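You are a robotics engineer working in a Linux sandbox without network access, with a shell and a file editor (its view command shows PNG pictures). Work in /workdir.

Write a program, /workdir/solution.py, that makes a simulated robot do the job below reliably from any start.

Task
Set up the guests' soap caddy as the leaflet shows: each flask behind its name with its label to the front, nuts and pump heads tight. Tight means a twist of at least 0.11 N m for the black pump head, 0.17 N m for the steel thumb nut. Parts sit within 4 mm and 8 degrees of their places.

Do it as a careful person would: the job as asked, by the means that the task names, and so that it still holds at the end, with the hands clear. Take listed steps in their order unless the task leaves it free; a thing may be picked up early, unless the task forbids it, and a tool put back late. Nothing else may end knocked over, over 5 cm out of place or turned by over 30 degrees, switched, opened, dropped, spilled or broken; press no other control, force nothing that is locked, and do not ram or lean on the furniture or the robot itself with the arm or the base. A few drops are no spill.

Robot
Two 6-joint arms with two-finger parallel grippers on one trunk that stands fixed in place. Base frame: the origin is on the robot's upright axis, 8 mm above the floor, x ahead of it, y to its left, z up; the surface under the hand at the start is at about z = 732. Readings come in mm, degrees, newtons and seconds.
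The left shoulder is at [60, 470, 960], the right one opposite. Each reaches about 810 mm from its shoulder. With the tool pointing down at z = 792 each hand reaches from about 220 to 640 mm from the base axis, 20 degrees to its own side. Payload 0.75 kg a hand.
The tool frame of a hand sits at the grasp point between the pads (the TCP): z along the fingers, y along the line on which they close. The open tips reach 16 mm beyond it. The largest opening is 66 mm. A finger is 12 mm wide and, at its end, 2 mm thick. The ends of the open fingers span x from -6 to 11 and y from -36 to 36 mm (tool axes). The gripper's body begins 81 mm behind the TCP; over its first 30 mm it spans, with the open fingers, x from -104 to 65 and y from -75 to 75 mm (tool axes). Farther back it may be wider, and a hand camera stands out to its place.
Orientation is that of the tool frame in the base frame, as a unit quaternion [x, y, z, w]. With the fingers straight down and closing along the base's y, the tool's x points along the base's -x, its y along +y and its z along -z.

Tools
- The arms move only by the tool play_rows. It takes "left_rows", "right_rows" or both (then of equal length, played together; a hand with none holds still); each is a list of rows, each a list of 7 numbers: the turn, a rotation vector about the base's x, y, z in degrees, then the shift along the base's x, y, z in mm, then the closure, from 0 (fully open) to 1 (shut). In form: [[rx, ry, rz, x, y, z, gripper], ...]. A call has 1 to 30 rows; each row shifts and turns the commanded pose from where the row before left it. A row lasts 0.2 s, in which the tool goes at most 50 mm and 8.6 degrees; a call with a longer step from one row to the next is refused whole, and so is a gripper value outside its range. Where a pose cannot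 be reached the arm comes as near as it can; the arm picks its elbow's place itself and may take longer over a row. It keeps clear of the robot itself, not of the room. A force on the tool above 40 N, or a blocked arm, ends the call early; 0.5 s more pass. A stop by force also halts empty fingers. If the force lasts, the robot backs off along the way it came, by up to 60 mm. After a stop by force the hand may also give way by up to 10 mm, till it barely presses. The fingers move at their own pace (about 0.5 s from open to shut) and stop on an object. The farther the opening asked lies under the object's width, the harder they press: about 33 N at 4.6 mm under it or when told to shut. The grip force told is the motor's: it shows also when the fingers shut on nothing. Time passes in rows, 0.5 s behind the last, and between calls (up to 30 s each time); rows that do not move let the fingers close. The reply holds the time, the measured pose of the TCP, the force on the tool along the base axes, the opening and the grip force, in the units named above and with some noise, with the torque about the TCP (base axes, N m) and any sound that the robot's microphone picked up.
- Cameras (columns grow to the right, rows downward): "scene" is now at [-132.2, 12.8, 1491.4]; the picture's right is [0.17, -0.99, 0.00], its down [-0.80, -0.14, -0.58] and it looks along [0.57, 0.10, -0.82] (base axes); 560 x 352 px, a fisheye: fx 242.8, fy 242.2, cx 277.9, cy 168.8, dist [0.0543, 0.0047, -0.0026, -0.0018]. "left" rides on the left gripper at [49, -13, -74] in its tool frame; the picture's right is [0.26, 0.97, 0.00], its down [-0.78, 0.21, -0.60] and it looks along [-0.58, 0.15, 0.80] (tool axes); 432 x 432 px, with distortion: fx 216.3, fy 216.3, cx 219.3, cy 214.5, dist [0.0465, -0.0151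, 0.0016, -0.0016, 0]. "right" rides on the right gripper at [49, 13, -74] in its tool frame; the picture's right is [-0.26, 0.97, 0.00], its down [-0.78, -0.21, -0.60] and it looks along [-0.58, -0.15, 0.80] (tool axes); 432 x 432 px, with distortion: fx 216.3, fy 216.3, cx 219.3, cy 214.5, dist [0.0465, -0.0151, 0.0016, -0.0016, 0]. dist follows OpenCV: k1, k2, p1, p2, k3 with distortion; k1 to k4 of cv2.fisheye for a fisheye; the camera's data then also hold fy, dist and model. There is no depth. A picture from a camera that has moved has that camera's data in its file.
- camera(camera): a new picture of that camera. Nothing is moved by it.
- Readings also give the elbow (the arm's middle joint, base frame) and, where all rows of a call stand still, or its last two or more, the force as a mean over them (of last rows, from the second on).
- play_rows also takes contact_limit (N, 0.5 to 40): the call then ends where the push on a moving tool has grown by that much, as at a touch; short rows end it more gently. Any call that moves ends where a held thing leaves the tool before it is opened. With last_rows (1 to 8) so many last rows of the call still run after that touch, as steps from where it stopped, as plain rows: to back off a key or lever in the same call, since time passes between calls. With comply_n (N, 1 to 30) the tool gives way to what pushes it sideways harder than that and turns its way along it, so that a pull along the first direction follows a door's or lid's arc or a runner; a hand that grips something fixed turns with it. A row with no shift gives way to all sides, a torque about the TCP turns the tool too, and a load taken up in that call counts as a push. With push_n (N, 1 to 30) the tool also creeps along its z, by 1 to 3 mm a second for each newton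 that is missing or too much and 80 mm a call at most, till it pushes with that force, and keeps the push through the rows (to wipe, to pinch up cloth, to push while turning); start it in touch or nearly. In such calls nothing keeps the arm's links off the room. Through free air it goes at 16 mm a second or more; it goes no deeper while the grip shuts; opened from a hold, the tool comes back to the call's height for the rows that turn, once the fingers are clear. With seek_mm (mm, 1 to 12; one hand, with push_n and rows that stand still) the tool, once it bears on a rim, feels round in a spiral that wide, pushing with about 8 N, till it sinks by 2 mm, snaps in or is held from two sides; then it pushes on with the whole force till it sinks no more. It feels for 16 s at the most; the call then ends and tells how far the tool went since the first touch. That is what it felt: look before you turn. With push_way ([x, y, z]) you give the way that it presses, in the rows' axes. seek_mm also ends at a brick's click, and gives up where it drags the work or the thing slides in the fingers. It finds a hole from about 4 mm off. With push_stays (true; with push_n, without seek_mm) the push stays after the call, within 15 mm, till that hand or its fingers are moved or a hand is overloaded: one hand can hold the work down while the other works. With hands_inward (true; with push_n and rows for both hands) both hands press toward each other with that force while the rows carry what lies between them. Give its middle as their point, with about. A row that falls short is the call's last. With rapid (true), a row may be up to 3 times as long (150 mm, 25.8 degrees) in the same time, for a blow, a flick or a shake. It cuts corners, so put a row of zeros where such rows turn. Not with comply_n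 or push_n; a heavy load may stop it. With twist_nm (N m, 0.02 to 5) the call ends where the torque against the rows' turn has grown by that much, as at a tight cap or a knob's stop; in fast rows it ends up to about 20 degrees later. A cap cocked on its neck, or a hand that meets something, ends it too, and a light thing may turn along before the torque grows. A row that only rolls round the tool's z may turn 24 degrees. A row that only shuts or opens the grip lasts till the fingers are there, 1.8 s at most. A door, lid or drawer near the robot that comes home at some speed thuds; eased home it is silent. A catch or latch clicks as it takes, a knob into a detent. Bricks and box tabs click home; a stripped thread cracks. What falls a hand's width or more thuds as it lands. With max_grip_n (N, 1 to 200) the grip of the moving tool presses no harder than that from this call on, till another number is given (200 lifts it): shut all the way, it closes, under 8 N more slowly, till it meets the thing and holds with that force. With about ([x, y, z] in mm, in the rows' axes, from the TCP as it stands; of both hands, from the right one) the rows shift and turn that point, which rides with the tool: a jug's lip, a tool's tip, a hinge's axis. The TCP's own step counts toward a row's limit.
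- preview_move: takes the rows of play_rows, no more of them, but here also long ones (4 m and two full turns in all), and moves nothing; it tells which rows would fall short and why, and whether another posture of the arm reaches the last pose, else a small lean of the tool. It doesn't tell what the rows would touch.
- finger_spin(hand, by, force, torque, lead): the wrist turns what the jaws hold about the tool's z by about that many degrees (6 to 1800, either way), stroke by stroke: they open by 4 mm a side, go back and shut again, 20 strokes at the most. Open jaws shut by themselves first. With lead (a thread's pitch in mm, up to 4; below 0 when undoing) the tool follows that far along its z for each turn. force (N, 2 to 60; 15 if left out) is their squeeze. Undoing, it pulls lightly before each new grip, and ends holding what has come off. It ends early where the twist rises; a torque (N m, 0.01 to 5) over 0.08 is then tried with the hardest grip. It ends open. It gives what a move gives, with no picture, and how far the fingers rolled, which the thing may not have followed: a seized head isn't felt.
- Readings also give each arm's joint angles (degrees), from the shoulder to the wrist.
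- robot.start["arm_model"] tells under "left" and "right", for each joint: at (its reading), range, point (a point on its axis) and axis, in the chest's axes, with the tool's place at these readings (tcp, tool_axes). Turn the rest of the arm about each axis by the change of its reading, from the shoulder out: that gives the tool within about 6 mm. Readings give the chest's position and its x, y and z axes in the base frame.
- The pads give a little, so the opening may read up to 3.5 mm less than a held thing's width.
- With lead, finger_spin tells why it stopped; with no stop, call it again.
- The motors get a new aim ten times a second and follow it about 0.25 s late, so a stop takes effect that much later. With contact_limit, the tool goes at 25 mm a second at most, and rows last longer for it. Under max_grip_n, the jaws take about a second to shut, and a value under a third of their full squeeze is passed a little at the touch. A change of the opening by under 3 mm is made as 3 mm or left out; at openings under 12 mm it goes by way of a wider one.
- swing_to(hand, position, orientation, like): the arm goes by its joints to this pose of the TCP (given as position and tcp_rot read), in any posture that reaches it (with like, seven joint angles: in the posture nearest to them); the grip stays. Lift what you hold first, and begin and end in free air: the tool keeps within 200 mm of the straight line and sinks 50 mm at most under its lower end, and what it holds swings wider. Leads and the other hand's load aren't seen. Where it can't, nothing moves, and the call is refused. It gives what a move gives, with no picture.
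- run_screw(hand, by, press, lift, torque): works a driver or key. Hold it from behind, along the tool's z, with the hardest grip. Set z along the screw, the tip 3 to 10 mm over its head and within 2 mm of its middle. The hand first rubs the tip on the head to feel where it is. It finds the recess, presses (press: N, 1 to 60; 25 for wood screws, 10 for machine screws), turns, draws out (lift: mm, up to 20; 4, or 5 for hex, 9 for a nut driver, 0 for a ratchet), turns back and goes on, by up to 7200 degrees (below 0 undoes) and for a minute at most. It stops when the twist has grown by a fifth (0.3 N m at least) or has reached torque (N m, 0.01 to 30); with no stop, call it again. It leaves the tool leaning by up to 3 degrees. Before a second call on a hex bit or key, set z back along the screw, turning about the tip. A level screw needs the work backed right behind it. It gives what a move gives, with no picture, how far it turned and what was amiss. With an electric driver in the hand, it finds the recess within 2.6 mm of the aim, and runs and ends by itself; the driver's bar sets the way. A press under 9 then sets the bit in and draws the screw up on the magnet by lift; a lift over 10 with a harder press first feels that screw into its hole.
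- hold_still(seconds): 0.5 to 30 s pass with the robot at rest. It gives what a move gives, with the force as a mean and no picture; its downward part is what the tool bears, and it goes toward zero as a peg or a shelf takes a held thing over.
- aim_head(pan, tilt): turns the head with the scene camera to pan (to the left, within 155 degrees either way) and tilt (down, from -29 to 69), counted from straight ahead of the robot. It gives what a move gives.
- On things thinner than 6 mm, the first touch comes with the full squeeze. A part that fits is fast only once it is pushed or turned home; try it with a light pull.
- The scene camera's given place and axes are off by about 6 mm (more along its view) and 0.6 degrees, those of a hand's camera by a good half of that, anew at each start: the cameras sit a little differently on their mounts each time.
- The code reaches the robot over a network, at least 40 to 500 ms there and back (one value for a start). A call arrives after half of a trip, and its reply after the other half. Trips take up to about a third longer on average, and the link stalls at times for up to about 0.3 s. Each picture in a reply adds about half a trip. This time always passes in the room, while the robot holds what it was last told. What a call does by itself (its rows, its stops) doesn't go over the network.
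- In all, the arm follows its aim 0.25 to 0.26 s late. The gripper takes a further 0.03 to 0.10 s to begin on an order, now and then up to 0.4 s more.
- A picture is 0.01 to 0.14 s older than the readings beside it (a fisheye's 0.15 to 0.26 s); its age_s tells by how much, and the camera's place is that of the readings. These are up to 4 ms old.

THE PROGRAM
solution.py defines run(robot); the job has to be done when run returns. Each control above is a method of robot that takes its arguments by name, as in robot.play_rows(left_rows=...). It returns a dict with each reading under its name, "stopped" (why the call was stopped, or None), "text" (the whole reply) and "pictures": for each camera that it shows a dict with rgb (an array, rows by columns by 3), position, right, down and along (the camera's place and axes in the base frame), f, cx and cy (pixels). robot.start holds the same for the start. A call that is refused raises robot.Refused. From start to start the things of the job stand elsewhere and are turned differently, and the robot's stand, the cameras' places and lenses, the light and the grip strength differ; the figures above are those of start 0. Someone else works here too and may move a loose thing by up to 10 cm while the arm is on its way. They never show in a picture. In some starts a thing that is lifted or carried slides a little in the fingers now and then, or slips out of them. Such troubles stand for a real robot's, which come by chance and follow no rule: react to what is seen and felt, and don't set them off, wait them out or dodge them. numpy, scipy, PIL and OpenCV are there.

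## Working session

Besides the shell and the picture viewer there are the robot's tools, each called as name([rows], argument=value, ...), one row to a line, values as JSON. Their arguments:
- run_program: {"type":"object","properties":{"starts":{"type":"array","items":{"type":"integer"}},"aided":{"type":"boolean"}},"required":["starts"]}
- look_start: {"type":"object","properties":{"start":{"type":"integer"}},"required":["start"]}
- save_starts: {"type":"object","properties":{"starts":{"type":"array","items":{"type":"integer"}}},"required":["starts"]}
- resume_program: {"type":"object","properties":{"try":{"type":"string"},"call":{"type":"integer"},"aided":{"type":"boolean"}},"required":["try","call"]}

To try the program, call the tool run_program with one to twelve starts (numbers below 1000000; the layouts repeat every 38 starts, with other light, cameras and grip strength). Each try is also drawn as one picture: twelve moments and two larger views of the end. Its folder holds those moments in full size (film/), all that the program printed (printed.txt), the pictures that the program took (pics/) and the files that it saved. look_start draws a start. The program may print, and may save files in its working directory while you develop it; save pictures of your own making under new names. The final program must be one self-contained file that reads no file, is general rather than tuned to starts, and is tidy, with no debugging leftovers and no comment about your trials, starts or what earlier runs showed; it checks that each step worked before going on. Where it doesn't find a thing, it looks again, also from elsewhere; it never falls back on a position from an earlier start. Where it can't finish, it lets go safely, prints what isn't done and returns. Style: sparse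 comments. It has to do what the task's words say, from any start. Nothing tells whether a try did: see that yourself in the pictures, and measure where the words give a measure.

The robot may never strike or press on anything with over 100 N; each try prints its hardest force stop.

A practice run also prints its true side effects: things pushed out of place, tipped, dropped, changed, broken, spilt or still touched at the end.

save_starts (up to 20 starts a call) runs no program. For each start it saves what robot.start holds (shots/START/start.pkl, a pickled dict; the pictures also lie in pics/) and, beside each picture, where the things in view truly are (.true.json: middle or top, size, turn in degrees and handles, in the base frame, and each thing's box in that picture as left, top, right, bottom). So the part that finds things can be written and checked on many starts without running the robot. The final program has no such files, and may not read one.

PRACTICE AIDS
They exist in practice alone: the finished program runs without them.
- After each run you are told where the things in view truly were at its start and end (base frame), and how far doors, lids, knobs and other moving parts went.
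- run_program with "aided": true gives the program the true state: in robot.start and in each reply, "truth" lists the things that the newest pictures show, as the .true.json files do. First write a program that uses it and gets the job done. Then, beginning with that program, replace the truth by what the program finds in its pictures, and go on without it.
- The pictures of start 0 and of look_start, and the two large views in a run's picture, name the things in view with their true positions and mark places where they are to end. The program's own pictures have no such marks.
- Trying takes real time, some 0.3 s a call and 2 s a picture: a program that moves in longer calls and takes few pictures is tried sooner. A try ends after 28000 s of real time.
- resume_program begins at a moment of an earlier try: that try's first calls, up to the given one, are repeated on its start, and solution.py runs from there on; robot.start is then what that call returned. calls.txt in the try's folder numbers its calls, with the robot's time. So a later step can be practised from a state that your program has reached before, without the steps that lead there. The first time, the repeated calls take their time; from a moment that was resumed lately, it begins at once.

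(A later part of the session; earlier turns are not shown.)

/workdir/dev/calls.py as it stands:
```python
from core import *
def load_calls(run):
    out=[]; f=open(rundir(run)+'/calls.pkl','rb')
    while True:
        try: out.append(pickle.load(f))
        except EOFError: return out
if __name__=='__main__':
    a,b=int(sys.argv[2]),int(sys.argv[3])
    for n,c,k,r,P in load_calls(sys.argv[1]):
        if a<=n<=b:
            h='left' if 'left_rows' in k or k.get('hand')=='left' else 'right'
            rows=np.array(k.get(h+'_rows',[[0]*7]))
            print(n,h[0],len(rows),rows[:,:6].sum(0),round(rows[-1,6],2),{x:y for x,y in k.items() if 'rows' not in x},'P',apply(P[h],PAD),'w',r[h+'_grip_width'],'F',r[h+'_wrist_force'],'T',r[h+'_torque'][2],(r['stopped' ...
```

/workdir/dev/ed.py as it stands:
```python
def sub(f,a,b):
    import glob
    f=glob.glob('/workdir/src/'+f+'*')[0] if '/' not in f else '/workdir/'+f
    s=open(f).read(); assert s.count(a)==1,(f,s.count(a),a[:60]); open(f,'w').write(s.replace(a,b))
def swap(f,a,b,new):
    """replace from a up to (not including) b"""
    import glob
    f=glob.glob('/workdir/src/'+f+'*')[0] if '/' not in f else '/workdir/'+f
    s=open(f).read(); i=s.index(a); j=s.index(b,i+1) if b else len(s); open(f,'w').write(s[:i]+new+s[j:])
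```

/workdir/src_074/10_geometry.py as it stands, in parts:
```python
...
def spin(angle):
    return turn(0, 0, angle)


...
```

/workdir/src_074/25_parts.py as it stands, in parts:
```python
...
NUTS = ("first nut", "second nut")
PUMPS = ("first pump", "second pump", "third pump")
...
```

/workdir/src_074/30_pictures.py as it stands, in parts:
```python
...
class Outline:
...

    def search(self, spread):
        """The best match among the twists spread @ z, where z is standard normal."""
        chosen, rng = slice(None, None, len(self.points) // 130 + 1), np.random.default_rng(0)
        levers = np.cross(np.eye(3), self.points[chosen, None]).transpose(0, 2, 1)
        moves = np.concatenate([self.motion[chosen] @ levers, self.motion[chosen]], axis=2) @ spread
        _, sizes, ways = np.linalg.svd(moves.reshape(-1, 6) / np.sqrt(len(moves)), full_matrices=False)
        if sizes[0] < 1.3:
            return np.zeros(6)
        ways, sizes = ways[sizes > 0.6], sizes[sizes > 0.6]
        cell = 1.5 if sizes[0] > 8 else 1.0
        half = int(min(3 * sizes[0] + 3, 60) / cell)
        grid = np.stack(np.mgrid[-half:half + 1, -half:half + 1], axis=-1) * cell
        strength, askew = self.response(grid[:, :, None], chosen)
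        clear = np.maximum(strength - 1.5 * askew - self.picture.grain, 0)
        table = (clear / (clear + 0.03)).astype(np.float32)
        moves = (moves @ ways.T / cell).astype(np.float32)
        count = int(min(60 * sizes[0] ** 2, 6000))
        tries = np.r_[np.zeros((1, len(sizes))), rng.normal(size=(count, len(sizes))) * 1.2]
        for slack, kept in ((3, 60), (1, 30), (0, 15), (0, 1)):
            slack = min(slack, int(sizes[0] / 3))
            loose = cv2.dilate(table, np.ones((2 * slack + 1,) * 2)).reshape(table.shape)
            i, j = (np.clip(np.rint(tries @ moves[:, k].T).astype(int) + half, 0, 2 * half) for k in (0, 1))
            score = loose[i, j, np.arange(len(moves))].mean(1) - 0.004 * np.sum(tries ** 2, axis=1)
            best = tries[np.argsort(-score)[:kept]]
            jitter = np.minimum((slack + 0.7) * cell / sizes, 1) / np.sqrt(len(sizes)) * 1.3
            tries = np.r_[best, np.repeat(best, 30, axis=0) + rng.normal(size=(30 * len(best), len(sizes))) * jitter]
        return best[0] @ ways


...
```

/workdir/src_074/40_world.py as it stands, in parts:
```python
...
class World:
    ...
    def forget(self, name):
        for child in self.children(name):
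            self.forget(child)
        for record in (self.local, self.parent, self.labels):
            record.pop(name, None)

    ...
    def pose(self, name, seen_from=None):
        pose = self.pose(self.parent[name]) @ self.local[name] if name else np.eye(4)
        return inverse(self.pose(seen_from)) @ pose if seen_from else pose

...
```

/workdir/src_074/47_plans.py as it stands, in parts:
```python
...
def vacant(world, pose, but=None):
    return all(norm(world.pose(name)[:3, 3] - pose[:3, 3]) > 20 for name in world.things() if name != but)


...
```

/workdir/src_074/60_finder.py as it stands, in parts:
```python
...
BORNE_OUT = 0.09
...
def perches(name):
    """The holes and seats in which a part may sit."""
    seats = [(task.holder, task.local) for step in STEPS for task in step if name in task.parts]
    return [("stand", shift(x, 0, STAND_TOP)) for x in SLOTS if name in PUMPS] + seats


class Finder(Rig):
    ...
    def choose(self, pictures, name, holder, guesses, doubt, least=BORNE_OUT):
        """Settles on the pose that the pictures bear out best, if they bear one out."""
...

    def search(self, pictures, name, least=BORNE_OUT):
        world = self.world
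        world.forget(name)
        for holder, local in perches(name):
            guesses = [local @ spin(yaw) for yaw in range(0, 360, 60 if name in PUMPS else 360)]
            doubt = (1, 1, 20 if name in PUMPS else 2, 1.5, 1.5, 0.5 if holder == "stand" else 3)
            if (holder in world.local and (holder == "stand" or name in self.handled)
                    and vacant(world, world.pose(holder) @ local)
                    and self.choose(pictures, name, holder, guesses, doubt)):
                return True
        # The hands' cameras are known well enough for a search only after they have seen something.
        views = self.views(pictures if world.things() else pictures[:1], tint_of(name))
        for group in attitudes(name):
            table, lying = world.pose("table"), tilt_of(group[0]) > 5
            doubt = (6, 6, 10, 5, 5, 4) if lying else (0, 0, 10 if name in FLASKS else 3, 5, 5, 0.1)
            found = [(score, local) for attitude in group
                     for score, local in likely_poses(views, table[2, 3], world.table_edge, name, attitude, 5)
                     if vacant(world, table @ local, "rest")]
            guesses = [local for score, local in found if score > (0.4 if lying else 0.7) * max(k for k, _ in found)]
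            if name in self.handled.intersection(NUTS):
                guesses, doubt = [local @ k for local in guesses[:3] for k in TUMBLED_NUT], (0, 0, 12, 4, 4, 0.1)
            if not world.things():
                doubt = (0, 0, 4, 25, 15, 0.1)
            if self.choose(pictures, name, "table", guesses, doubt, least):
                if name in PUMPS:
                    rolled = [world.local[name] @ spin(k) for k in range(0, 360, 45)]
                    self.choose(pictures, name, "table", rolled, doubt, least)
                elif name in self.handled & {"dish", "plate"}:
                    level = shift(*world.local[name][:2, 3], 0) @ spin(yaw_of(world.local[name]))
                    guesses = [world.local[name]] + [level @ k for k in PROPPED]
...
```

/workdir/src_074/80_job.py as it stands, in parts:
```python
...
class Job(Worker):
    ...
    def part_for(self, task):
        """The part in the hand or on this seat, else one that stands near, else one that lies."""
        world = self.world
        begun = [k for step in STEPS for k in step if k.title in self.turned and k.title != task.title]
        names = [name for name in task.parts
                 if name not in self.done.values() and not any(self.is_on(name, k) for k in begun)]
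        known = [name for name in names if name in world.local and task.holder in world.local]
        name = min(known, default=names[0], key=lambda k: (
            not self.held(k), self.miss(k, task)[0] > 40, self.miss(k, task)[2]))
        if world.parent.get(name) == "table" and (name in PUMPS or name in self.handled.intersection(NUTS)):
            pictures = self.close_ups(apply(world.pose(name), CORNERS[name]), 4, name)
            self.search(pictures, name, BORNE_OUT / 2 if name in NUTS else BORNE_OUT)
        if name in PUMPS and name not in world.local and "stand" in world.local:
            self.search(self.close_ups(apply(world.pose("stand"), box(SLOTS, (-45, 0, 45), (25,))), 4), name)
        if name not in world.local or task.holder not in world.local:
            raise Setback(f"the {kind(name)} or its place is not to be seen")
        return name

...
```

```bash
cd /workdir/dev; cat > e1.py <<'EOF'
from ed import *
swap('60','    def search(self','        # The hands\' cameras','''    def search(self, pictures, name, least=BORNE_OUT):
        """A bare stud looks somewhat like a nut, so a weak match there counts only if the table shows none."""
        return (self.search_perches(pictures, name, 2 * BORNE_OUT if name in NUTS else BORNE_OUT)
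                or self.search_table(pictures, name, least)
                or name in NUTS and self.search_perches(pictures, name, BORNE_OUT))

    def search_perches(self, pictures, name, least):
        world = self.world
        world.forget(name)
        for holder, local in perches(name):
            guesses = [local @ spin(yaw) for yaw in range(0, 360, 60 if name in PUMPS else 360)]
            doubt = (1, 1, 20 if name in PUMPS else 2, 1.5, 1.5, 0.5 if holder == "stand" else 3)
            if (holder in world.local and (holder == "stand" or name in self.handled)
                    and vacant(world, world.pose(holder) @ local)
                    and self.choose(pictures, name, holder, guesses, doubt, least)):
                return True
        return False

    def search_table(self, pictures, name, least):
        world = self.world
        world.forget(name)
''')
sub('80','self.search(pictures, name, BORNE_OUT / 2','self.search_table(pictures, name, BORNE_OUT / 2')
EOF
python3 e1.py; python3 calls.py 071_start463 776 792 | sed -E 's/ +/ /g' | cut -c1-170;  python3 calls.py 071_start463 938 951 | sed -E 's/ +/ /g' | cut -c1-170; python3 calls.py 071_start463 983 995 | sed -E 's/ +/ /g' | cut -c1-170
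```

```text
776 l 3 [0. 0. 0. 0. 0. 0.] 0.44 {} P [580.9 56.6 896.4] w 37.2 F [12.3, -9.4, -0.7] T 0.02 
777 l 10 [ -6. 8.3 35. -1.1 -1.7 -34.4] 0.44 {} P [581.2 54.8 889.2] w 37.2 F [-10.8, 10.3, -1.5] T -0.02 
779 l 4 [-1.7 -2. -0.5 -0.5 -1. 29.6] 0.44 {} P [582.5 52.9 895. ] w 37.2 F [10.7, -9.4, 0.2] T -0.01 
780 l 3 [-0. 0.3 0.4 -0.3 3.7 -2.4] 0.44 {} P [578.6 55.1 891.3] w 37.2 F [12.8, -12.2, 1.1] T 0.01 
781 l 3 [-0.3 -0.4 0.2 1.6 -0.3 0.9] 0.44 {} P [580.6 55.6 891.9] w 37.2 F [5.6, -3.9, -2.3] T 0.01 
782 l 3 [0. 0. 0. 0. 0. 0.] 1.0 {} P [580.5 55.3 891.9] w 22.8 F [5.7, -5.2, -0.7] T 0.12 
783 l 8 [ 0.2 -0.5 -14.1 -0.3 -0.2 0.2] 1.0 {'twist_nm': 0.25} P [581. 55.3 891.9] w 22.8 F [12.5, -11.1, 0.0] T 0.16 
784 l 1 [ 9.7 -5.8 -20. 0. 0. 0. ] 1.0 {'rapid': True} P [579.2 56.4 892. ] w 23.6 F [-1.5, 0.5, -3.7] T 0.07 
785 l 3 [0. 0. 0. 0. 0. 0.] 0.44 {} P [579.9 57. 892.4] w 37.2 F [-2.3, 0.6, -4.2] T 0.01 
786 l 9 [ -6. 8.2 34.7 -0.1 -2.3 -30.5] 0.44 {} P [581.2 55.5 886.2] w 37.2 F [-11.1, 11.7, -1.1] T -0.08 
788 l 4 [-2. -1.8 -0.5 -1.4 -2.4 32.6] 0.44 {} P [580.7 53. 893. ] w 37.2 F [13.0, -11.8, -0.4] T 0.03 
789 l 3 [ 0.7 0.5 0.1 0.4 4.1 -1.2] 0.44 {} P [578.4 55.3 891.9] w 37.2 F [9.2, -9.9, -1.5] T -0.01 
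790 l 3 [-0.3 -0.7 -0.3 2.4 -0.9 1.4] 0.44 {} P [581.1 54.9 892.7] w 37.2 F [9.8, -9.9, -0.1] T 0.04 
791 l 3 [ 0.2 0.4 0.2 -3. -1.2 -0.8] 0.44 {} P [579.1 55.3 892.3] w 37.2 F [2.8, -1.6, -3.1] T -0.08 
792 l 3 [-0.8 -0.2 0.2 2.6 0. 0.7] 0.44 {} P [581.2 52.3 900.8] w 37.2 F [-5.2, 4.0, -3.4] T -0.05 
938 l 3 [0. 0. 0. 0. 0. 0.] 1.0 {} P [579.6 54.1 893.1] w 22.8 F [12.4, -10.8, -0.6] T 0.0 
939 l 8 [ 0.2 -0.8 -13.8 1.9 2.7 -0. ] 1.0 {'twist_nm': 0.25} P [579.2 54.9 893.3] w 22.8 F [4.3, -3.1, 0.8] T 0.08 
940 l 1 [ 9.6 -5.4 -20.2 0. 0. 0. ] 1.0 {'rapid': True} P [578.5 55.6 895.1] w 23.2 F [-5.6, 4.8, -1.6] T 0.11 
941 l 3 [0. 0. 0. 0. 0. 0.] 0.44 {} P [579.7 54.7 900.2] w 36.9 F [-4.2, 2.9, -3.5] T -0.01 
942 l 10 [ -6.4 7.8 34.8 -0.9 0. -36.8] 0.44 {} P [582. 54.7 887.3] w 36.9 F [-9.7, 9.9, 0.4] T -0.09 
944 l 4 [-2. -1.1 -0.5 -2.8 -1.5 32.4] 0.44 {} P [577.1 54.8 891.4] w 36.9 F [13.0, -12.1, 0.0] T 0.0 
945 l 4 [ 1.1 0.3 0.1 3.6 -1.1 -22.1] 0.44 {} P [582. 51.8 892.9] w 36.9 F [3.7, -3.8, 2.7] T 0.02 
946 l 4 [-1.2 -1. -0.3 -2.5 1.1 27.2] 0.44 {} P [578.2 53.9 895.9] w 36.9 F [12.1, -11.4, 0.2] T 0.07 
947 l 3 [-0.2 -0.6 0.2 2.1 0. 1.2] 0.44 {} P [579.5 54.9 896.2] w 36.9 F [-1.4, 2.6, -2.6] T -0.03 
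948 l 3 [-0.5 0.2 0. -0.3 -1.4 0. ] 0.44 {} P [579.6 53.3 896.6] w 36.9 F [4.3, -3.9, -3.0] T 0.0 
949 l 3 [0. 0. 0. 0. 0. 0.] 1.0 {} P [580. 54. 896.8] w 22.4 F [4.6, -3.9, 0.6] T 0.03 
950 l 8 [ 0.4 -0.7 -13.9 1.7 2.7 0.4] 1.0 {'twist_nm': 0.25} P [579.8 54.6 897.5] w 22.4 F [-2.5, 0.7, 0.3] T 0.12 
951 l 1 [ 9.6 -5.7 -20.1 0. 0. 0. ] 1.0 {'rapid': True} P [578.6 52.1 902.1] w 16.3 F [-6.7, -0.8, -1.3] T -0.02 
983 l 3 [0. 0. 0. 0. 0. 0.] 1.0 {} P [580.5 53.6 894.8] w 22.8 F [11.4, -10.7, -0.6] T 0.03 
984 l 8 [ 0.2 -0.5 -13.9 1.4 1.7 0.1] 1.0 {'twist_nm': 0.25} P [580.7 53.9 894.8] w 22.8 F [13.1, -12.2, -0.3] T 0.12 
985 l 1 [ 9.6 -5.7 -20.1 0. 0. 0. ] 1.0 {'rapid': True} P [580.4 53.4 895.1] w 23.2 F [2.2, -3.5, -1.3] T 0.09 
986 l 3 [0. 0. 0. 0. 0. 0.] 0.44 {} P [581.1 54.5 895.3] w 37.2 F [5.7, -4.3, -1.4] T 0.02 
987 l 10 [ -6.2 8.7 34.6 -2.2 -0.2 -32. ] 0.44 {} P [580.1 53.1 890.2] w 37.2 F [-9.3, 9.2, -0.2] T -0.06 
989 l 4 [-1.9 -2.3 -0.2 0.4 -0.8 30.5] 0.44 {} P [581.2 52.3 893.5] w 37.2 F [9.1, -8.0, -1.4] T -0.01 
990 l 3 [ 0.8 0.5 -0.2 -1.8 1.7 -1.2] 0.44 {} P [579.1 54.4 894.6] w 37.2 F [7.2, -5.7, -1.0] T -0.06 
991 l 3 [-0.7 -0.3 -0.2 0.8 -2.2 0.8] 0.44 {} P [578.9 53.3 896. ] w 37.2 F [-0.8, 1.7, -2.8] T -0.01 
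992 l 3 [-0. -0.4 0.4 1.3 0.6 0.7] 0.44 {} P [579.8 52.7 896.5] w 37.2 F [12.9, -11.6, -0.4] T 0.04 
993 l 3 [0. 0. 0. 0. 0. 0.] 1.0 {} P [580.2 53.6 896.5] w 22.4 F [-1.2, 1.1, 0.0] T -0.06 
994 l 8 [ -0.2 -0.8 -13.9 0.4 2. 8. ] 1.0 {'twist_nm': 0.25} P [578.9 54.3 897.7] w 22.4 F [10.8, -9.3, 0.7] T 0.16 
995 l 1 [ 9.6 -5.5 -20.2 0. 0. 0. ] 1.0 {'rapid': True} P [580.1 53.5 904.7] w 0.0 F [-1.0, 1.9, -0.8] T -0.02 stopped in row 1 (left hand): the held thing left 
```

```bash
cd /workdir && ls && ls src && wc -l src/* && diff -r src src_074
```

```text
dev
pics
runs
shots
solution.py
src
src_052
src_054
src_057
src_065
src_067
src_070
src_073
src_074
src_old1
src_old2
src_old3
src_old4
src_old5
start0
10_geometry.py
20_solids.py
25_parts.py
30_pictures.py
40_world.py
45_room.py
47_plans.py
48_search.py
50_arms.py
60_finder.py
70_skills.py
80_job.py
   149 src/10_geometry.py
   103 src/20_solids.py
   119 src/25_parts.py
   197 src/30_pictures.py
   154 src/40_world.py
   113 src/45_room.py
   288 src/47_plans.py
   120 src/48_search.py
   331 src/50_arms.py
   191 src/60_finder.py
   342 src/70_skills.py
   217 src/80_job.py
  2324 total
diff -r src/60_finder.py src_074/60_finder.py
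65,70d64
<         """A bare stud looks somewhat like a nut, so a weak match there counts only if the table shows none."""
<         return (self.search_perches(pictures, name, 2 * BORNE_OUT if name in NUTS else BORNE_OUT)
<                 or self.search_table(pictures, name, least)
<                 or name in NUTS and self.search_perches(pictures, name, BORNE_OUT))
< 
<     def search_perches(self, pictures, name, least):
78c72
<                     and self.choose(pictures, name, holder, guesses, doubt, least)):
---
>                     and self.choose(pictures, name, holder, guesses, doubt)):
80,84d73
<         return False
< 
<     def search_table(self, pictures, name, least):
<         world = self.world
<         world.forget(name)
diff -r src/80_job.py src_074/80_job.py
42c42
<             self.search_table(pictures, name, BORNE_OUT / 2 if name in NUTS else BORNE_OUT)
---
>             self.search(pictures, name, BORNE_OUT / 2 if name in NUTS else BORNE_OUT)
```

```bash
cd /workdir && cat src/70_skills.py src/80_job.py
```

```text
# ---------------------------------------------------------------- handling the parts

class Worker(Finder):
    def __init__(self, robot):
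        super().__init__(robot)
        self.grips, self.turned, self.shunned = {}, {}, []

    def held(self, name):
        """The grip in which a part is held now, if any."""
        hand = self.world.parent.get(name)
        return self.grips[hand]._replace(tool=inverse(self.world.local[name])) if hand in HANDS else None

    def has_hold(self, hand):
        width = self.grips[hand].handling.width
        return max(width / 2, width - 4) < self.arms[hand].opening < width + 4

    def watch(self, hand, name, points):
        """Brings a free hand's camera to where it sees most of the points. Tells whether it could."""
        views = ranked(self.vantages(hand, points, name))
        if views:
            self.arms[hand].open_to(FULL_OPENING)
            self.travel(hand, views[0][2])
        return bool(views)

    def see(self, camera, name, *others):
        """Takes a picture and fits the thing. Tells whether it is where it was thought; None if it is out of view."""
        world, before = self.world, self.world.local[name]
        marks = [k for k in dict.fromkeys(("plate" if self.turned else "caddy", "stand", *others)) if k in world.local]
        picture, matches = self.look(camera, [k for k in marks if k != name] + [name])
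        if others and (matches["whole"].score - 0.25) * matches["whole"].length < -20:
            raise Setback("the caddy is not where it was")
        if name in FLASKS and norm(step_between(before, world.local[name])[:3]) > 60:
            raise Setback(f"the label of the {name} is on another side")
        if name in ASTRAY and world.parent[name] in ("table", "rest") and self.find_ends(picture, name, matches[name]):
            raise Setback(f"the {name} has been moved along its length")
        if name in PUMPS and world.parent[name] in FLASKS and self.find_nozzle(picture, name):
            raise Setback(f"the nozzle of the {name} has swung round")
        return fits(name, matches[name])

    def close_on(self, name, grip):
        arm = self.arms[grip.hand]
        arm.settle(self.world.pose(name) @ grip.tool, PAD, within=1, tries=5)
        self.grips[grip.hand] = grip
        if norm(arm.miss(self.world.pose(name) @ grip.tool, PAD)[3:]) > 8:
            raise Setback(f"the hand does not get to the {name}")
        arm.open_to(0)
        if not self.has_hold(grip.hand):
            raise Setback(f"the grip missed the {name}")

    def grasp(self, name, grip, stages=(APPROACH - 10, 20, 0)):
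        """Closes in on a part along the fingers, with a look before each stage."""
        world, arm = self.world, self.arms[grip.hand]
        arm.open_to(grip.handling.opening)
        self.travel(grip.hand, backed(world.pose(name) @ grip.tool, APPROACH))
        for distance in stages:
            world.loosen(name, (0, 0, 0.5, 1, 1, 0))
            if not self.see(grip.hand, name):
                raise Setback(f"the {name} is not where it was")
            arm.settle(backed(world.pose(name) @ grip.tool, distance), PAD, within=2, tries=3)
        if distance:
            arm.follow([backed(world.pose(name) @ grip.tool, distance * k / 3) for k in (2, 1, 0)], pace=10)
        self.close_on(name, grip)

    def withdraw(self, hand):
        """Opens the jaws and draws them back along the fingers, or upward where there is more room."""
        arm, opening, room = self.arms[hand], self.grips[hand].handling.opening, Room(self.world)
        arm.open_to(opening)
        ways = [[self.world.within_reach(hand, away(arm.tool, APPROACH * k / 4), FULL_SPAN) for k in (1, 2, 3, 4)]
                for away in (backed, raised)]
        along, upward = (sum(room.crowding(bulk_for(opening), tool) for tool in way) for way in ways)
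        if stopped := arm.follow(ways[int(upward + 1 < along)], pace=15):
            raise Setback(stopped)

    def take(self, name, hand, local):
        self.world.suppose(name, local, vec(1.5, 2, 1.5, 1, 0.3, 1.5) * play_of(name), hand)

    def pick(self, name, grip, way_out):
        world, arm, holder, aside = self.world, self.arms[grip.hand], way_out.holder, way_out.aside
        meeting = grip._replace(tool=inverse(world.local[name]) @ way_out.local @ grip.tool)
        self.grasp(name, meeting)
        self.handled.add(name)
        miss = apply(inverse(arm.tool) @ world.pose(name) @ meeting.tool, PAD) - PAD
        self.take(name, grip.hand, shift(miss * vec(1, 0, 1)) @ inverse(grip.tool))
        start, lift = arm.tool, lift_from(holder, name)
        if holder in FLASKS or name in NUTS and holder == "caddy":
            self.swing(name, grip.hand, -3, -9, touching=True, pace=3)
        stopped = len(aside) > 1 and arm.follow([step @ start for step in aside], pace=6)
        stopped = stopped or arm.follow([raised(aside[-1] @ start, lift * k / 6) for k in range(1, 7)], pace=12)
        if stopped or not self.see(grip.hand, name):
            raise Setback(f"the {name} did not come along")

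    def carrying(self, name, holder, local, height=0.0):
        """The tool pose that has a held part at a height over a place, and the part's foot in the tool's frame."""
        grip = self.world.local[name]
        return raised(self.world.pose(holder) @ local @ inverse(grip), height), grip[:3, 3]

    def check_load(self, name, cameras, around=()):
        """Looks at a held part. A slip that the watching hand sees has to be borne out by the holding hand's camera."""
        world, (hand, *watchers) = self.world, cameras
        world.loosen(name, vec(0.2, 0.7, 0.2, 0.4, 0.05, 0.6) * play_of(name))
        seen = [self.see(hand, name, *around)]
        for camera in watchers:
            before = world.local[name]
            seen.append(self.see(camera, name, *around))
            if norm(step_between(before, world.local[name])[3:]) > 3:
                seen.append(self.see(hand, name, *around))
        if not self.has_hold(hand) or False in seen and True not in seen:
            raise Setback(f"the {name} is not in the hand as it was")

    def hover(self, name, holder, local, heights, cameras, around=()):
        """Brings a held part down over a place in stages, with looks in between."""
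        arm = self.arms[cameras[0]]
        self.check_load(name, cameras, around)
        for height in heights:
            if Room(self.world, [name]).gaps(bulk_for(0), self.carrying(name, holder, local)[0])[:len(HAND)].min() < -1:
                raise Setback(f"the {name} has slid too far in the fingers")
            above = -arm.miss(*self.carrying(name, holder, local))[5]
            if above > height + 30:
                way = [self.carrying(name, holder, local, k)[0] for k in np.linspace(above, height, 7)[1:]]
                arm.follow(way, pace=15)
            arm.settle(*self.carrying(name, holder, local, np.clip(above, height - 5, height)), within=1.5)
            self.check_load(name, cameras, around)

    def put(self, name, hand, holder, local):
        world, arm, cameras = self.world, self.arms[hand], [hand]
        dipped = name == "dish" and holder == "caddy"
        start = local @ tipped(world.pose(holder) @ local, self.held(name), 0) if dipped else local
        self.travel(hand, self.carrying(name, holder, start, lift_from(holder, name))[0])
        if holder in ("table", "rest"):
            self.hover(name, holder, local, [14], cameras)
            arm.lower(*self.carrying(name, holder, local), entry=0, until=-4)
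            self.trace("lowered", name, holder, local)
            height = -arm.miss(*self.carrying(name, holder, local))[5]
            if height > 8 + overhang(self.held(name)) * (name not in PUMPS):
                raise Setback(f"something is under the {name}")
            world.local[name] = inverse(arm.tool) @ raised(world.pose(name), -height)
            return
        lift, entry = HANDLING[kind(name)][3:5]
        rim = apply(world.pose(holder) @ local, CORNERS[name][::2] * vec(0.7, 0.7, 0))
        if self.watch(other(hand), name, np.r_[rim + UP * (entry + 4), rim + UP * (lift + 9)]):
            cameras.append(other(hand))
        around = [k for k in world.children("caddy") if k != "dish"] + ["caddy"]
        (self.nest if dipped else self.insert)(name, holder, local, cameras, around)

    def nest(self, name, holder, local, cameras, around):
        """Dips one corner of the dish into its recess, slides it against the rim and lets go while still pushing."""
        arm, seat = self.arms[cameras[0]], self.world.pose(holder) @ local
        offsets = (-7, -4.5), (0, 0), (4.5, 3.5), (9, 7)
        start, *way = (local @ tipped(seat, self.held(name), vec(*offset, 0)) for offset in offsets)
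        self.hover(name, holder, start, [20, 15], cameras, around)
        arm.lower(*self.carrying(name, holder, start), entry=6, until=-5)
        self.trace("lowered", name, holder, local)
        height = -arm.miss(*self.carrying(name, holder, start))[5]
        for aim in way:
            arm.follow([self.carrying(name, holder, aim, height - 1)[0]], pace=6, touching=True)
            self.trace("down", name, holder, local)
        arm.open_to(HANDLING[name].opening)

    def insert(self, name, holder, local, cameras, around):
        """Lowers a part into a seat. Where it catches, it is lifted and tried again a little to one side."""
        world, arm = self.world, self.arms[cameras[0]]
        lift, entry, inside = HANDLING[kind(name)][3:]
        if name in PUMPS:
            self.hover(name, holder, local, [lift - 4], cameras, around)
            tip = apply(world.local[name], -TUBE * UP)
            if not arm.lower(self.carrying(name, holder, local)[0], tip, entry + TUBE, entry + TUBE - 20):
                raise Setback(f"the tube of the {name} does not enter the neck")
        self.hover(name, holder, local, [30 if name in PUMPS else entry + 13, entry + 9], cameras, around)
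        stalls = [entry, entry]
        for k in (0, 1, 2, 3, 4, 0, 5, 6, 7, 8, 9, 0):
            aside = apply(spin(137.5 * k), (np.sqrt(k) * (2 if name in FLASKS else 1.1), 0, 0))
            aim = shift(aside) @ local @ spin(0.4 * wrap(k, 3))
            # A nut sinks so little that the heights at which it has caught have to tell where the stud's top is.
            level = min(sorted(stalls)[-2] - entry, 3) * (name in NUTS)
            entered = arm.lower(*self.carrying(name, holder, aim), entry + level, inside + level)
            stalls.append(-arm.miss(*self.carrying(name, holder, aim))[5])
            self.trace("lowered", name, holder, local)
            world.loosen("caddy", (0, 0, 0.4, 1, 1, 0))
            if entered and name == "plate":
                return self.shake_down(name, holder, aim)
            if entered:
                arm.seat(*self.carrying(name, holder, aim))
                self.check_load(name, cameras, around)
                self.trace("down", name, holder, local)
                miss = step_between(local, world.pose(name, holder))[3:]
                if np.all(np.abs(miss) < ((3, 3, 4) if name in NUTS else (9, 9, 5))):
                    return
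            arm.follow([self.carrying(name, holder, aim, entry + 13)[0]], pace=6)
            self.check_load(name, cameras, around)
            planner = Planner(world, name, self.held(name))
            if not planner.direct([Move(0, None, holder, local, True)], planner.first).grip:
                raise Setback(f"the {name} has slid too far in the fingers")
        raise Setback(f"the {name} does not go into its place")

    def shake_down(self, name, holder, local):
        """Lets the plate slide down, and nudges it to both sides in case an end has stayed on its stud."""
        arm = self.arms[self.world.parent[name]]
        arm.open_to(HANDLING[name].width + 5)
        for y in (4.5, -4.5, 6, -6, 0):
            arm.trim(*self.carrying(name, holder, local @ shift(0, y, 0)), pace=4)

    def leave_on(self, holder, name):
        self.world.attach(name, holder)
        self.world.loosen(name, (1, 1, 1.5, 1.5, 1.5, 1.5))
        if holder != "table":
            self.world.loosen(holder, vec(0, 0, 0.3, 0.7, 0.7, 0) * (5 if name == "dish" else 1))

    def let_go(self, name, holder):
        hand = self.world.parent[name]
        self.arms[hand].relax()
        self.leave_on(holder, name)
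        self.withdraw(hand)

    def bring(self, name, seats):
        """Sets a part into one of its seats, changing grips on the way if need be, and keeps hold of it."""
        for _ in range(4):
            planner = Planner(self.world, name, self.held(name), self.shunned)
            move = planner.best(seats)
            if not move.grip:
                raise Setback(f"no grip takes the {name} to its place")
            self.planned(name, move)
            self.shunned.append(move.grip[:3])
            self.park(other(move.grip.hand))
            if not self.held(name):
                self.pick(name, move.grip, planner.direct(planner.exits, [(0, move.grip)]))
            self.put(name, move.grip.hand, move.holder, move.local)
            self.shunned.pop()
            if move.final:
                return
            self.let_go(name, move.holder)
            if name in NUTS:
                self.world.suppose(name, move.local, (0, 0, 8, 3, 3, 0.1), move.holder)
            self.see(move.grip.hand, name)
        raise Setback(f"the {name} does not get to its place")

    def swing(self, name, hand, angle, sink=0.0, **options):
        """Turns a hand clockwise about a part's axis. Gives how far it went and why it stopped."""
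        arm, axis = self.arms[hand], self.world.pose(name)[:3, 3]
        start = arm.tool
        path = [shift(axis - UP * sink * share) @ spin(-angle * share) @ shift(-axis) @ start
                for share in np.linspace(0, 1, int(abs(angle) / 7.6) + 2)[1:]]
        path = itertools.takewhile(lambda tool: self.world.joints_at(hand, tool)[2] > JOINT_LOW[2] - 8, path)
        stopped = arm.follow(list(path) or [start], **options)
        return wrap(yaw_of(start @ inverse(arm.tool)) - angle / 2) + angle / 2, stopped

    def stroke(self, name, task, hand, angle, firmly=False):
        """Turns a gripped part along its thread. Tells whether it was felt to resist."""
        world, arm, thread = self.world, self.arms[hand], THREADS[kind(name)]
        turned, stopped = self.swing(name, hand, angle, thread.pitch * angle / 360, touching=True,
                                     pace=5 if firmly else 30, twist_nm=thread.firm if firmly else thread.snug)
        twist = arm.twist
        if firmly and name in NUTS and not stopped:
            # The pads slip on a snug nut; a quick roll of the wrist draws it up further than a slow one.
            stopped = arm.play([np.r_[23 * world.reading[hand][:3, 2], 0, 0, 0]], rapid=True)
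            turned, twist = turned + 23, (twist + arm.twist) / 2
        self.turned[task.title] += turned
< truncated lines 258-264 >
....3, 0))
        world.loosen("caddy", (0, 0, 0.2, 0.5, 0.5, 0))
        if stopped and "torque" not in stopped:
            raise Setback(stopped)
        if firmly:
            return bool(stopped) or name in NUTS and twist > np.clip(0.0037 * arm.squeeze, 0.08, 0.105)
        return bool(stopped) or twist > (0.17 if name in NUTS else 0.21)

    def comes_off(self, name, hand):
        """Pulls lightly at a nut and looks whether it leaves the plate. If it does, it stays in the hand."""
        world, arm, heights = self.world, self.arms[hand], []
        kept, start, local = world.state(), arm.tool, world.pose(name, hand)
        world.attach(name, hand)
        for rise in (0, 8):
            arm.follow([raised(start, rise)], pace=4, touching=True)
            world.loosen("caddy", (0.5, 0.5, 0.3, 0.5, 0.5, 3))
            world.loosen(name, (0.1, 0.3, 0.1, 1.5, 0.1, 1.5))
            self.look(hand, ["plate", name])
            heights.append(world.pose(name, "plate")[2, 3])
            self.trace("pulled", name, "plate", np.eye(4))
        world.restore(kept)
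        self.note(self.readings)
        if loose := heights[1] > heights[0] + 3.5:
            self.take(name, hand, local)
        else:
            arm.follow([raised(start, -1)], pace=4, touching=True)
        return loose

    def screw(self, name, task, grip=None):
        """Runs a part down its thread until it has resisted several times; a nut more often if the grip is weak."""
        thread, resists, proofs = THREADS[kind(name)], False, 0
        if grip:
            self.stroke(name, task, grip.hand, max(best_stroke(self.world, name, [(0, grip)], 100)[1], 25))
            if name in NUTS and self.comes_off(name, grip.hand):
                raise Setback(f"the {name} has not taken on its thread")
        for count in range(110):
            left = thread.angle - self.turned[task.title]
            firmly = resists or left < 10
            grip, angle = self.grip_anew(name, grip, 40 if firmly else left, look=firmly or count % 2 == 0)
            resists = self.stroke(name, task, grip.hand, min(angle, 14) if firmly else angle, firmly)
            if name in NUTS:
                proofs = proofs + 1 if firmly and resists else max(proofs - 1, 0)
                enough, running = max(4, 42 - 1.2 * self.arms[grip.hand].squeeze), left < -100 and not proofs
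            else:
                stuck = resists and (firmly or thread.angle - self.turned[task.title] > left - 8)
                proofs = proofs + 1 if stuck else max(proofs - (0.25 if firmly else 2), 0)
                enough, running = 2, left < -35 and not stuck
            if proofs >= enough:
                return self.withdraw(grip.hand)
            if running:
                self.turned[task.title] = thread.angle - 60
        raise Setback(f"the {name} does not get tight")

    def grip_anew(self, name, before, wanted, look):
        """Takes the best grip for the next stroke, a little higher than for carrying. Gives it and its angle."""
        options = [(cost + 0.7 * bool(before and before.hand != grip.hand), grip._replace(tool=raised(grip.tool, 1.5)))
                   for cost, grip in ways_to_hold(name) if 0 <= grip.lean < 55]
        grip, angle = best_stroke(self.world, name, options, wanted)
        if angle < 10:
            raise Setback(f"no grip turns the {name}")
        if name in NUTS and before and before[:3] == grip[:3]:
            self.turn_back(name, grip, look)
        else:
            if before:
                self.withdraw(before.hand)
            self.park(other(grip.hand))
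            self.grasp(name, grip, [APPROACH])
        return grip, angle

    def turn_back(self, name, grip, look):
        """Opens the jaws and takes them round a nut to where their stroke starts."""
        world, arm = self.world, self.arms[grip.hand]
        arm.open_to(grip.handling.opening)
        rolled = arm.joints[5] - world.joints_at(grip.hand, world.pose(name) @ grip.tool)[5]
        gone = wrap(yaw_of(world.pose(name) @ grip.tool @ inverse(arm.tool)) - rolled) + rolled
        angles = np.linspace(gone, 0, int(abs(gone) / 7.6) + 2)[1:]
        arm.follow([world.pose(name) @ spin(-angle) @ grip.tool for angle in angles])
        if look and self.see(grip.hand, "plate", name) is False:
            raise Setback("the plate is not where it was")
        self.close_on(name, grip)
# ---------------------------------------------------------------- the job

ATTEMPTS = 6


class Job(Worker):
    def __init__(self, robot):
        super().__init__(robot)
        self.done, self.setbacks = {}, Counter()
        self.surveys, self.surveyed, self.unsure = 0, False, True

    def begin(self):
        for hand, arm in self.arms.items():
            arm.follow([self.world.within_reach(hand, raised(arm.tool, max(1060 - arm.tool[2, 3], 0)))])
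            arm.drive(np.linspace(arm.joints, joints_for(hand, park_pose(hand)), 12)[1:])
        self.call("aim_head", pan=0, tilt=50)
        for hand in HANDS:
            self.gauge_camera(hand)

    def survey(self):
        pictures = self.tour((0, 40, -30)[self.surveys % 3])
        self.surveys += 1
        self.take_stock(pictures, [*self.done.values(), *map(self.load, HANDS)])

    def miss(self, name, task):
        """How far a part is from its seat: tilt, yaw, sideways and upward."""
        pose = inverse(task.local) @ self.world.pose(name, task.holder)
        yaw = 0 if name in NUTS else min(abs(wrap(yaw_of(pose) - k)) for k in task.yaws)
        return vec(tilt_of(pose), yaw, norm(pose[:2, 3]), pose[2, 3])

    def part_for(self, task):
        """The part in the hand or on this seat, else one that stands near, else one that lies."""
        world = self.world
        begun = [k for step in STEPS for k in step if k.title in self.turned and k.title != task.title]
        names = [name for name in task.parts
                 if name not in self.done.values() and not any(self.is_on(name, k) for k in begun)]
        known = [name for name in names if name in world.local and task.holder in world.local]
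        name = min(known, default=names[0], key=lambda k: (
            not self.held(k), self.miss(k, task)[0] > 40, self.miss(k, task)[2]))
        if world.parent.get(name) == "table" and (name in PUMPS or name in self.handled.intersection(NUTS)):
            pictures = self.close_ups(apply(world.pose(name), CORNERS[name]), 4, name)
            self.search_table(pictures, name, BORNE_OUT / 2 if name in NUTS else BORNE_OUT)
        if name in PUMPS and name not in world.local and "stand" in world.local:
            self.search(self.close_ups(apply(world.pose("stand"), box(SLOTS, (-45, 0, 45), (25,))), 4), name)
        if name not in world.local or task.holder not in world.local:
            raise Setback(f"the {kind(name)} or its place is not to be seen")
        return name

    def is_on(self, name, task):
        return self.world.parent.get(name) == task.holder and self.miss(name, task)[2] < 10

    def perform(self, task):
        world, name, grip = self.world, self.part_for(task), None
        if name in FLASKS and not self.held(name):
            self.find_label(name)
        if name in ASTRAY and world.parent[name] == task.holder and self.sits_right(name, task):
            return name
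        seated = task.title in self.turned or np.all(self.miss(name, task) < (4, 7, 3.5, 3))
        if not (self.is_on(name, task) and seated):
            self.turned.pop(task.title, None)
            self.bring(name, seats_of(task))
            grip = self.held(name)
            if kind(name) not in THREADS:
                self.let_go(name, task.holder)
        if kind(name) in THREADS:
            if grip:
                self.park(other(grip.hand))
            self.leave_on(task.holder, name)
            self.turned.setdefault(task.title, 0)
            self.screw(name, task, grip)
        if not self.sits_right(name, task):
            raise Setback(f"the {name} does not sit right")
        return name

    def sits_right(self, name, task):
        """Takes a close look at a part on its seat."""
        world, thread = self.world, THREADS.get(kind(name))
        sunk = thread.pitch * thread.angle / 360 if thread else 0
        yaw = yaw_of(world.pose(name, task.holder))
        seat = task.local @ shift(0, 0, -sunk) @ spin(yaw if thread else 90 * round(yaw / 90))
        doubt = (0.4, 0.4, 2, 0.5, 0.5, 1.5) if thread else (1, 0.8, 2, 1.5, 1.5, 1.5)
        limits = (5, 180 if thread else 7, 3.5, (5 if name in NUTS else 3) - sunk)
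        world.place(name, seat, doubt, task.holder)
        top = apply(world.pose(name), CORNERS[name][1::2])
        if name in ASTRAY:
            guesses = [seat] + [seat @ astray for astray in ASTRAY[name]]
            seen = self.choose(self.close_ups(top, 3, name), name, task.holder, guesses, (0.4, 0.4, 0.6, 1.2, 1.2, 0.4))
        elif not (seen := any([self.see(hand, name) for hand in HANDS]) and np.all(self.miss(name, task) <= limits)):
            world.loosen(name, doubt)
            seen = self.weigh(self.close_ups(top, 3, name), name) > 0
        if not seen:
            raise Setback(f"the {name} is not in its place")
        if name in FLASKS:
            self.find_label(name)
        self.trace("left", name, task.holder, task.local)
        if np.any(self.miss(name, task) > limits):
            return False
        play = 1.2 if name in FLASKS else 0.5
        world.pin(name, task.holder, seat, (0.4, 0.4, FREE, play, play, 0.5))
        return True

    def regain(self, hand):
        """After a setback: takes a hand clear, with its part if it still has one that is not stuck."""
        world, arm, name = self.world, self.arms[hand], self.load(hand)
        arm.relax()
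        if name and self.has_hold(hand):
            height = apply(world.pose(name, "table"), CORNERS[name])[:, 2].min()
            rise = np.clip(190 - height, 0, lift_from(None, name))
            way = [world.within_reach(hand, raised(arm.tool, rise * k / 4), FULL_SPAN) for k in (1, 2, 3, 4)]
            if not arm.follow(way, pace=12):
                if self.find_in_hand(name, hand):
                    return
                self.set_down(name, by_touch=True)
        if name:
            world.forget(name)
        if hand in self.grips and (name or Room(world).gaps(bulk_for(FULL_OPENING), arm.tool).min() < 25):
            self.withdraw(hand)

    def find_in_hand(self, name, hand):
        """Finds out how far a part has swung between the pads. Tells whether it could."""
        world, pictures = self.world, [self.picture(hand)]
        if self.watch(other(hand), name, apply(world.pose(name), CORNERS[name])):
            pictures.append(self.picture(other(hand)))
        kept = world.state()
        swings = (0,) if name in NUTS else (0, -12, 12, -25, 25, -45, 45, -70, 70)
        guesses = [shift(PAD) @ turn(0, swing, 0) @ shift(-PAD) @ world.local[name] for swing in swings]
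        found = self.choose(pictures, name, hand, guesses, vec(1.5, 5, 1.5, 4, 0.3, 4) * play_of(name))
        if found:
            world.labels.update(kept["labels"])
        else:
            world.restore(kept)
        return found

    def set_down(self, name, by_touch=False):
        """Puts a part aside; by touch alone if it is not known how it sits in the hand."""
        planner = Planner(self.world, name, self.held(name))
        places = [] if by_touch and name in PUMPS else some(planner.stops(), 200)
        move = planner.direct(places + some(planner.free_spots(LYING["pump"] * (name in PUMPS)), 200), planner.first)
        if not move.grip:
            raise Setback(f"no place to set the {name} down")
        if by_touch:
            self.travel(move.grip.hand, self.carrying(name, move.holder, move.local, 30 if name in NUTS else 70)[0])
            return self.lay_down(name)
        self.put(name, move.grip.hand, move.holder, move.local)
        self.let_go(name, move.holder)

    def recover(self):
        """Takes stock anew, unless a part is still in hand and there was a survey last time."""
        for hand in HANDS:
            self.regain(hand)
        loads = [self.load(hand) for hand in HANDS if self.load(hand)]
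        self.surveyed = not (loads and self.surveyed)
        if self.surveyed:
            for name in set(loads).difference(PUMPS):
                self.set_down(name)
            self.survey()

    def work(self):
        for step in STEPS:
            while waiting := [task for task in step if task.title not in self.done]:
                if all(self.setbacks[task.title] >= ATTEMPTS for task in waiting):
                    return
                self.attempt(waiting)

    def attempt(self, tasks):
        task = min(tasks, key=lambda task: self.setbacks[task.title])
        try:
            if self.unsure:
                self.recover()
                self.unsure = False
            task = min((task for task in tasks if self.setbacks[task.title] < ATTEMPTS), key=self.precedence)
            self.done[task.title] = self.perform(task)
            self.finished(task)
        except (Setback, self.robot.Refused) as setback:
            print(f"Setback at the {task.title}: {setback}")
            self.setbacks[task.title] += 1
            self.unsure = True

    def precedence(self, task):
        """A part in the hand comes first. Seats are filled from the side that is far from the loose parts."""
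        world = self.world
        loose = [world.pose(name)[:3, 3] for name in world.things()
                 if kind(name) == kind(task.parts[0]) and name not in self.done.values()]
        far = 0
        if loose and task.holder in world.local:
            far = norm((world.pose(task.holder) @ task.local)[:3, 3] - np.mean(loose, axis=0))
        return not any(map(self.held, task.parts)), self.setbacks[task.title] // 2, -far

    def lay_down(self, name):
        """Lowers a part on the spot until something bears it."""
        self.arms[self.world.parent[name]].play([vec(0, 0, 0, 0, 0, -12)] * 30, contact_limit=TOUCH + 3)
        self.let_go(name, "table")

    def finish(self):
        """Leaves both hands empty and clear of the work."""
        for release, hand in itertools.product((self.set_down, self.set_down, self.lay_down), HANDS):
            try:
                if release == self.set_down:
                    self.regain(hand)
                if self.load(hand):
                    release(self.load(hand))
                self.park(hand)
            except (Setback, self.robot.Refused) as setback:
                print(setback)
        undone = [task.title for step in STEPS for task in step if task.title not in self.done]
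        print("Not done: " + ", ".join(undone) if undone else "The caddy is set up.")


def run(robot):
    job = Job(robot)
    try:
        job.begin()
        job.work()
    except (Setback, robot.Refused) as setback:
        print(setback)
    finally:
        job.finish()
```

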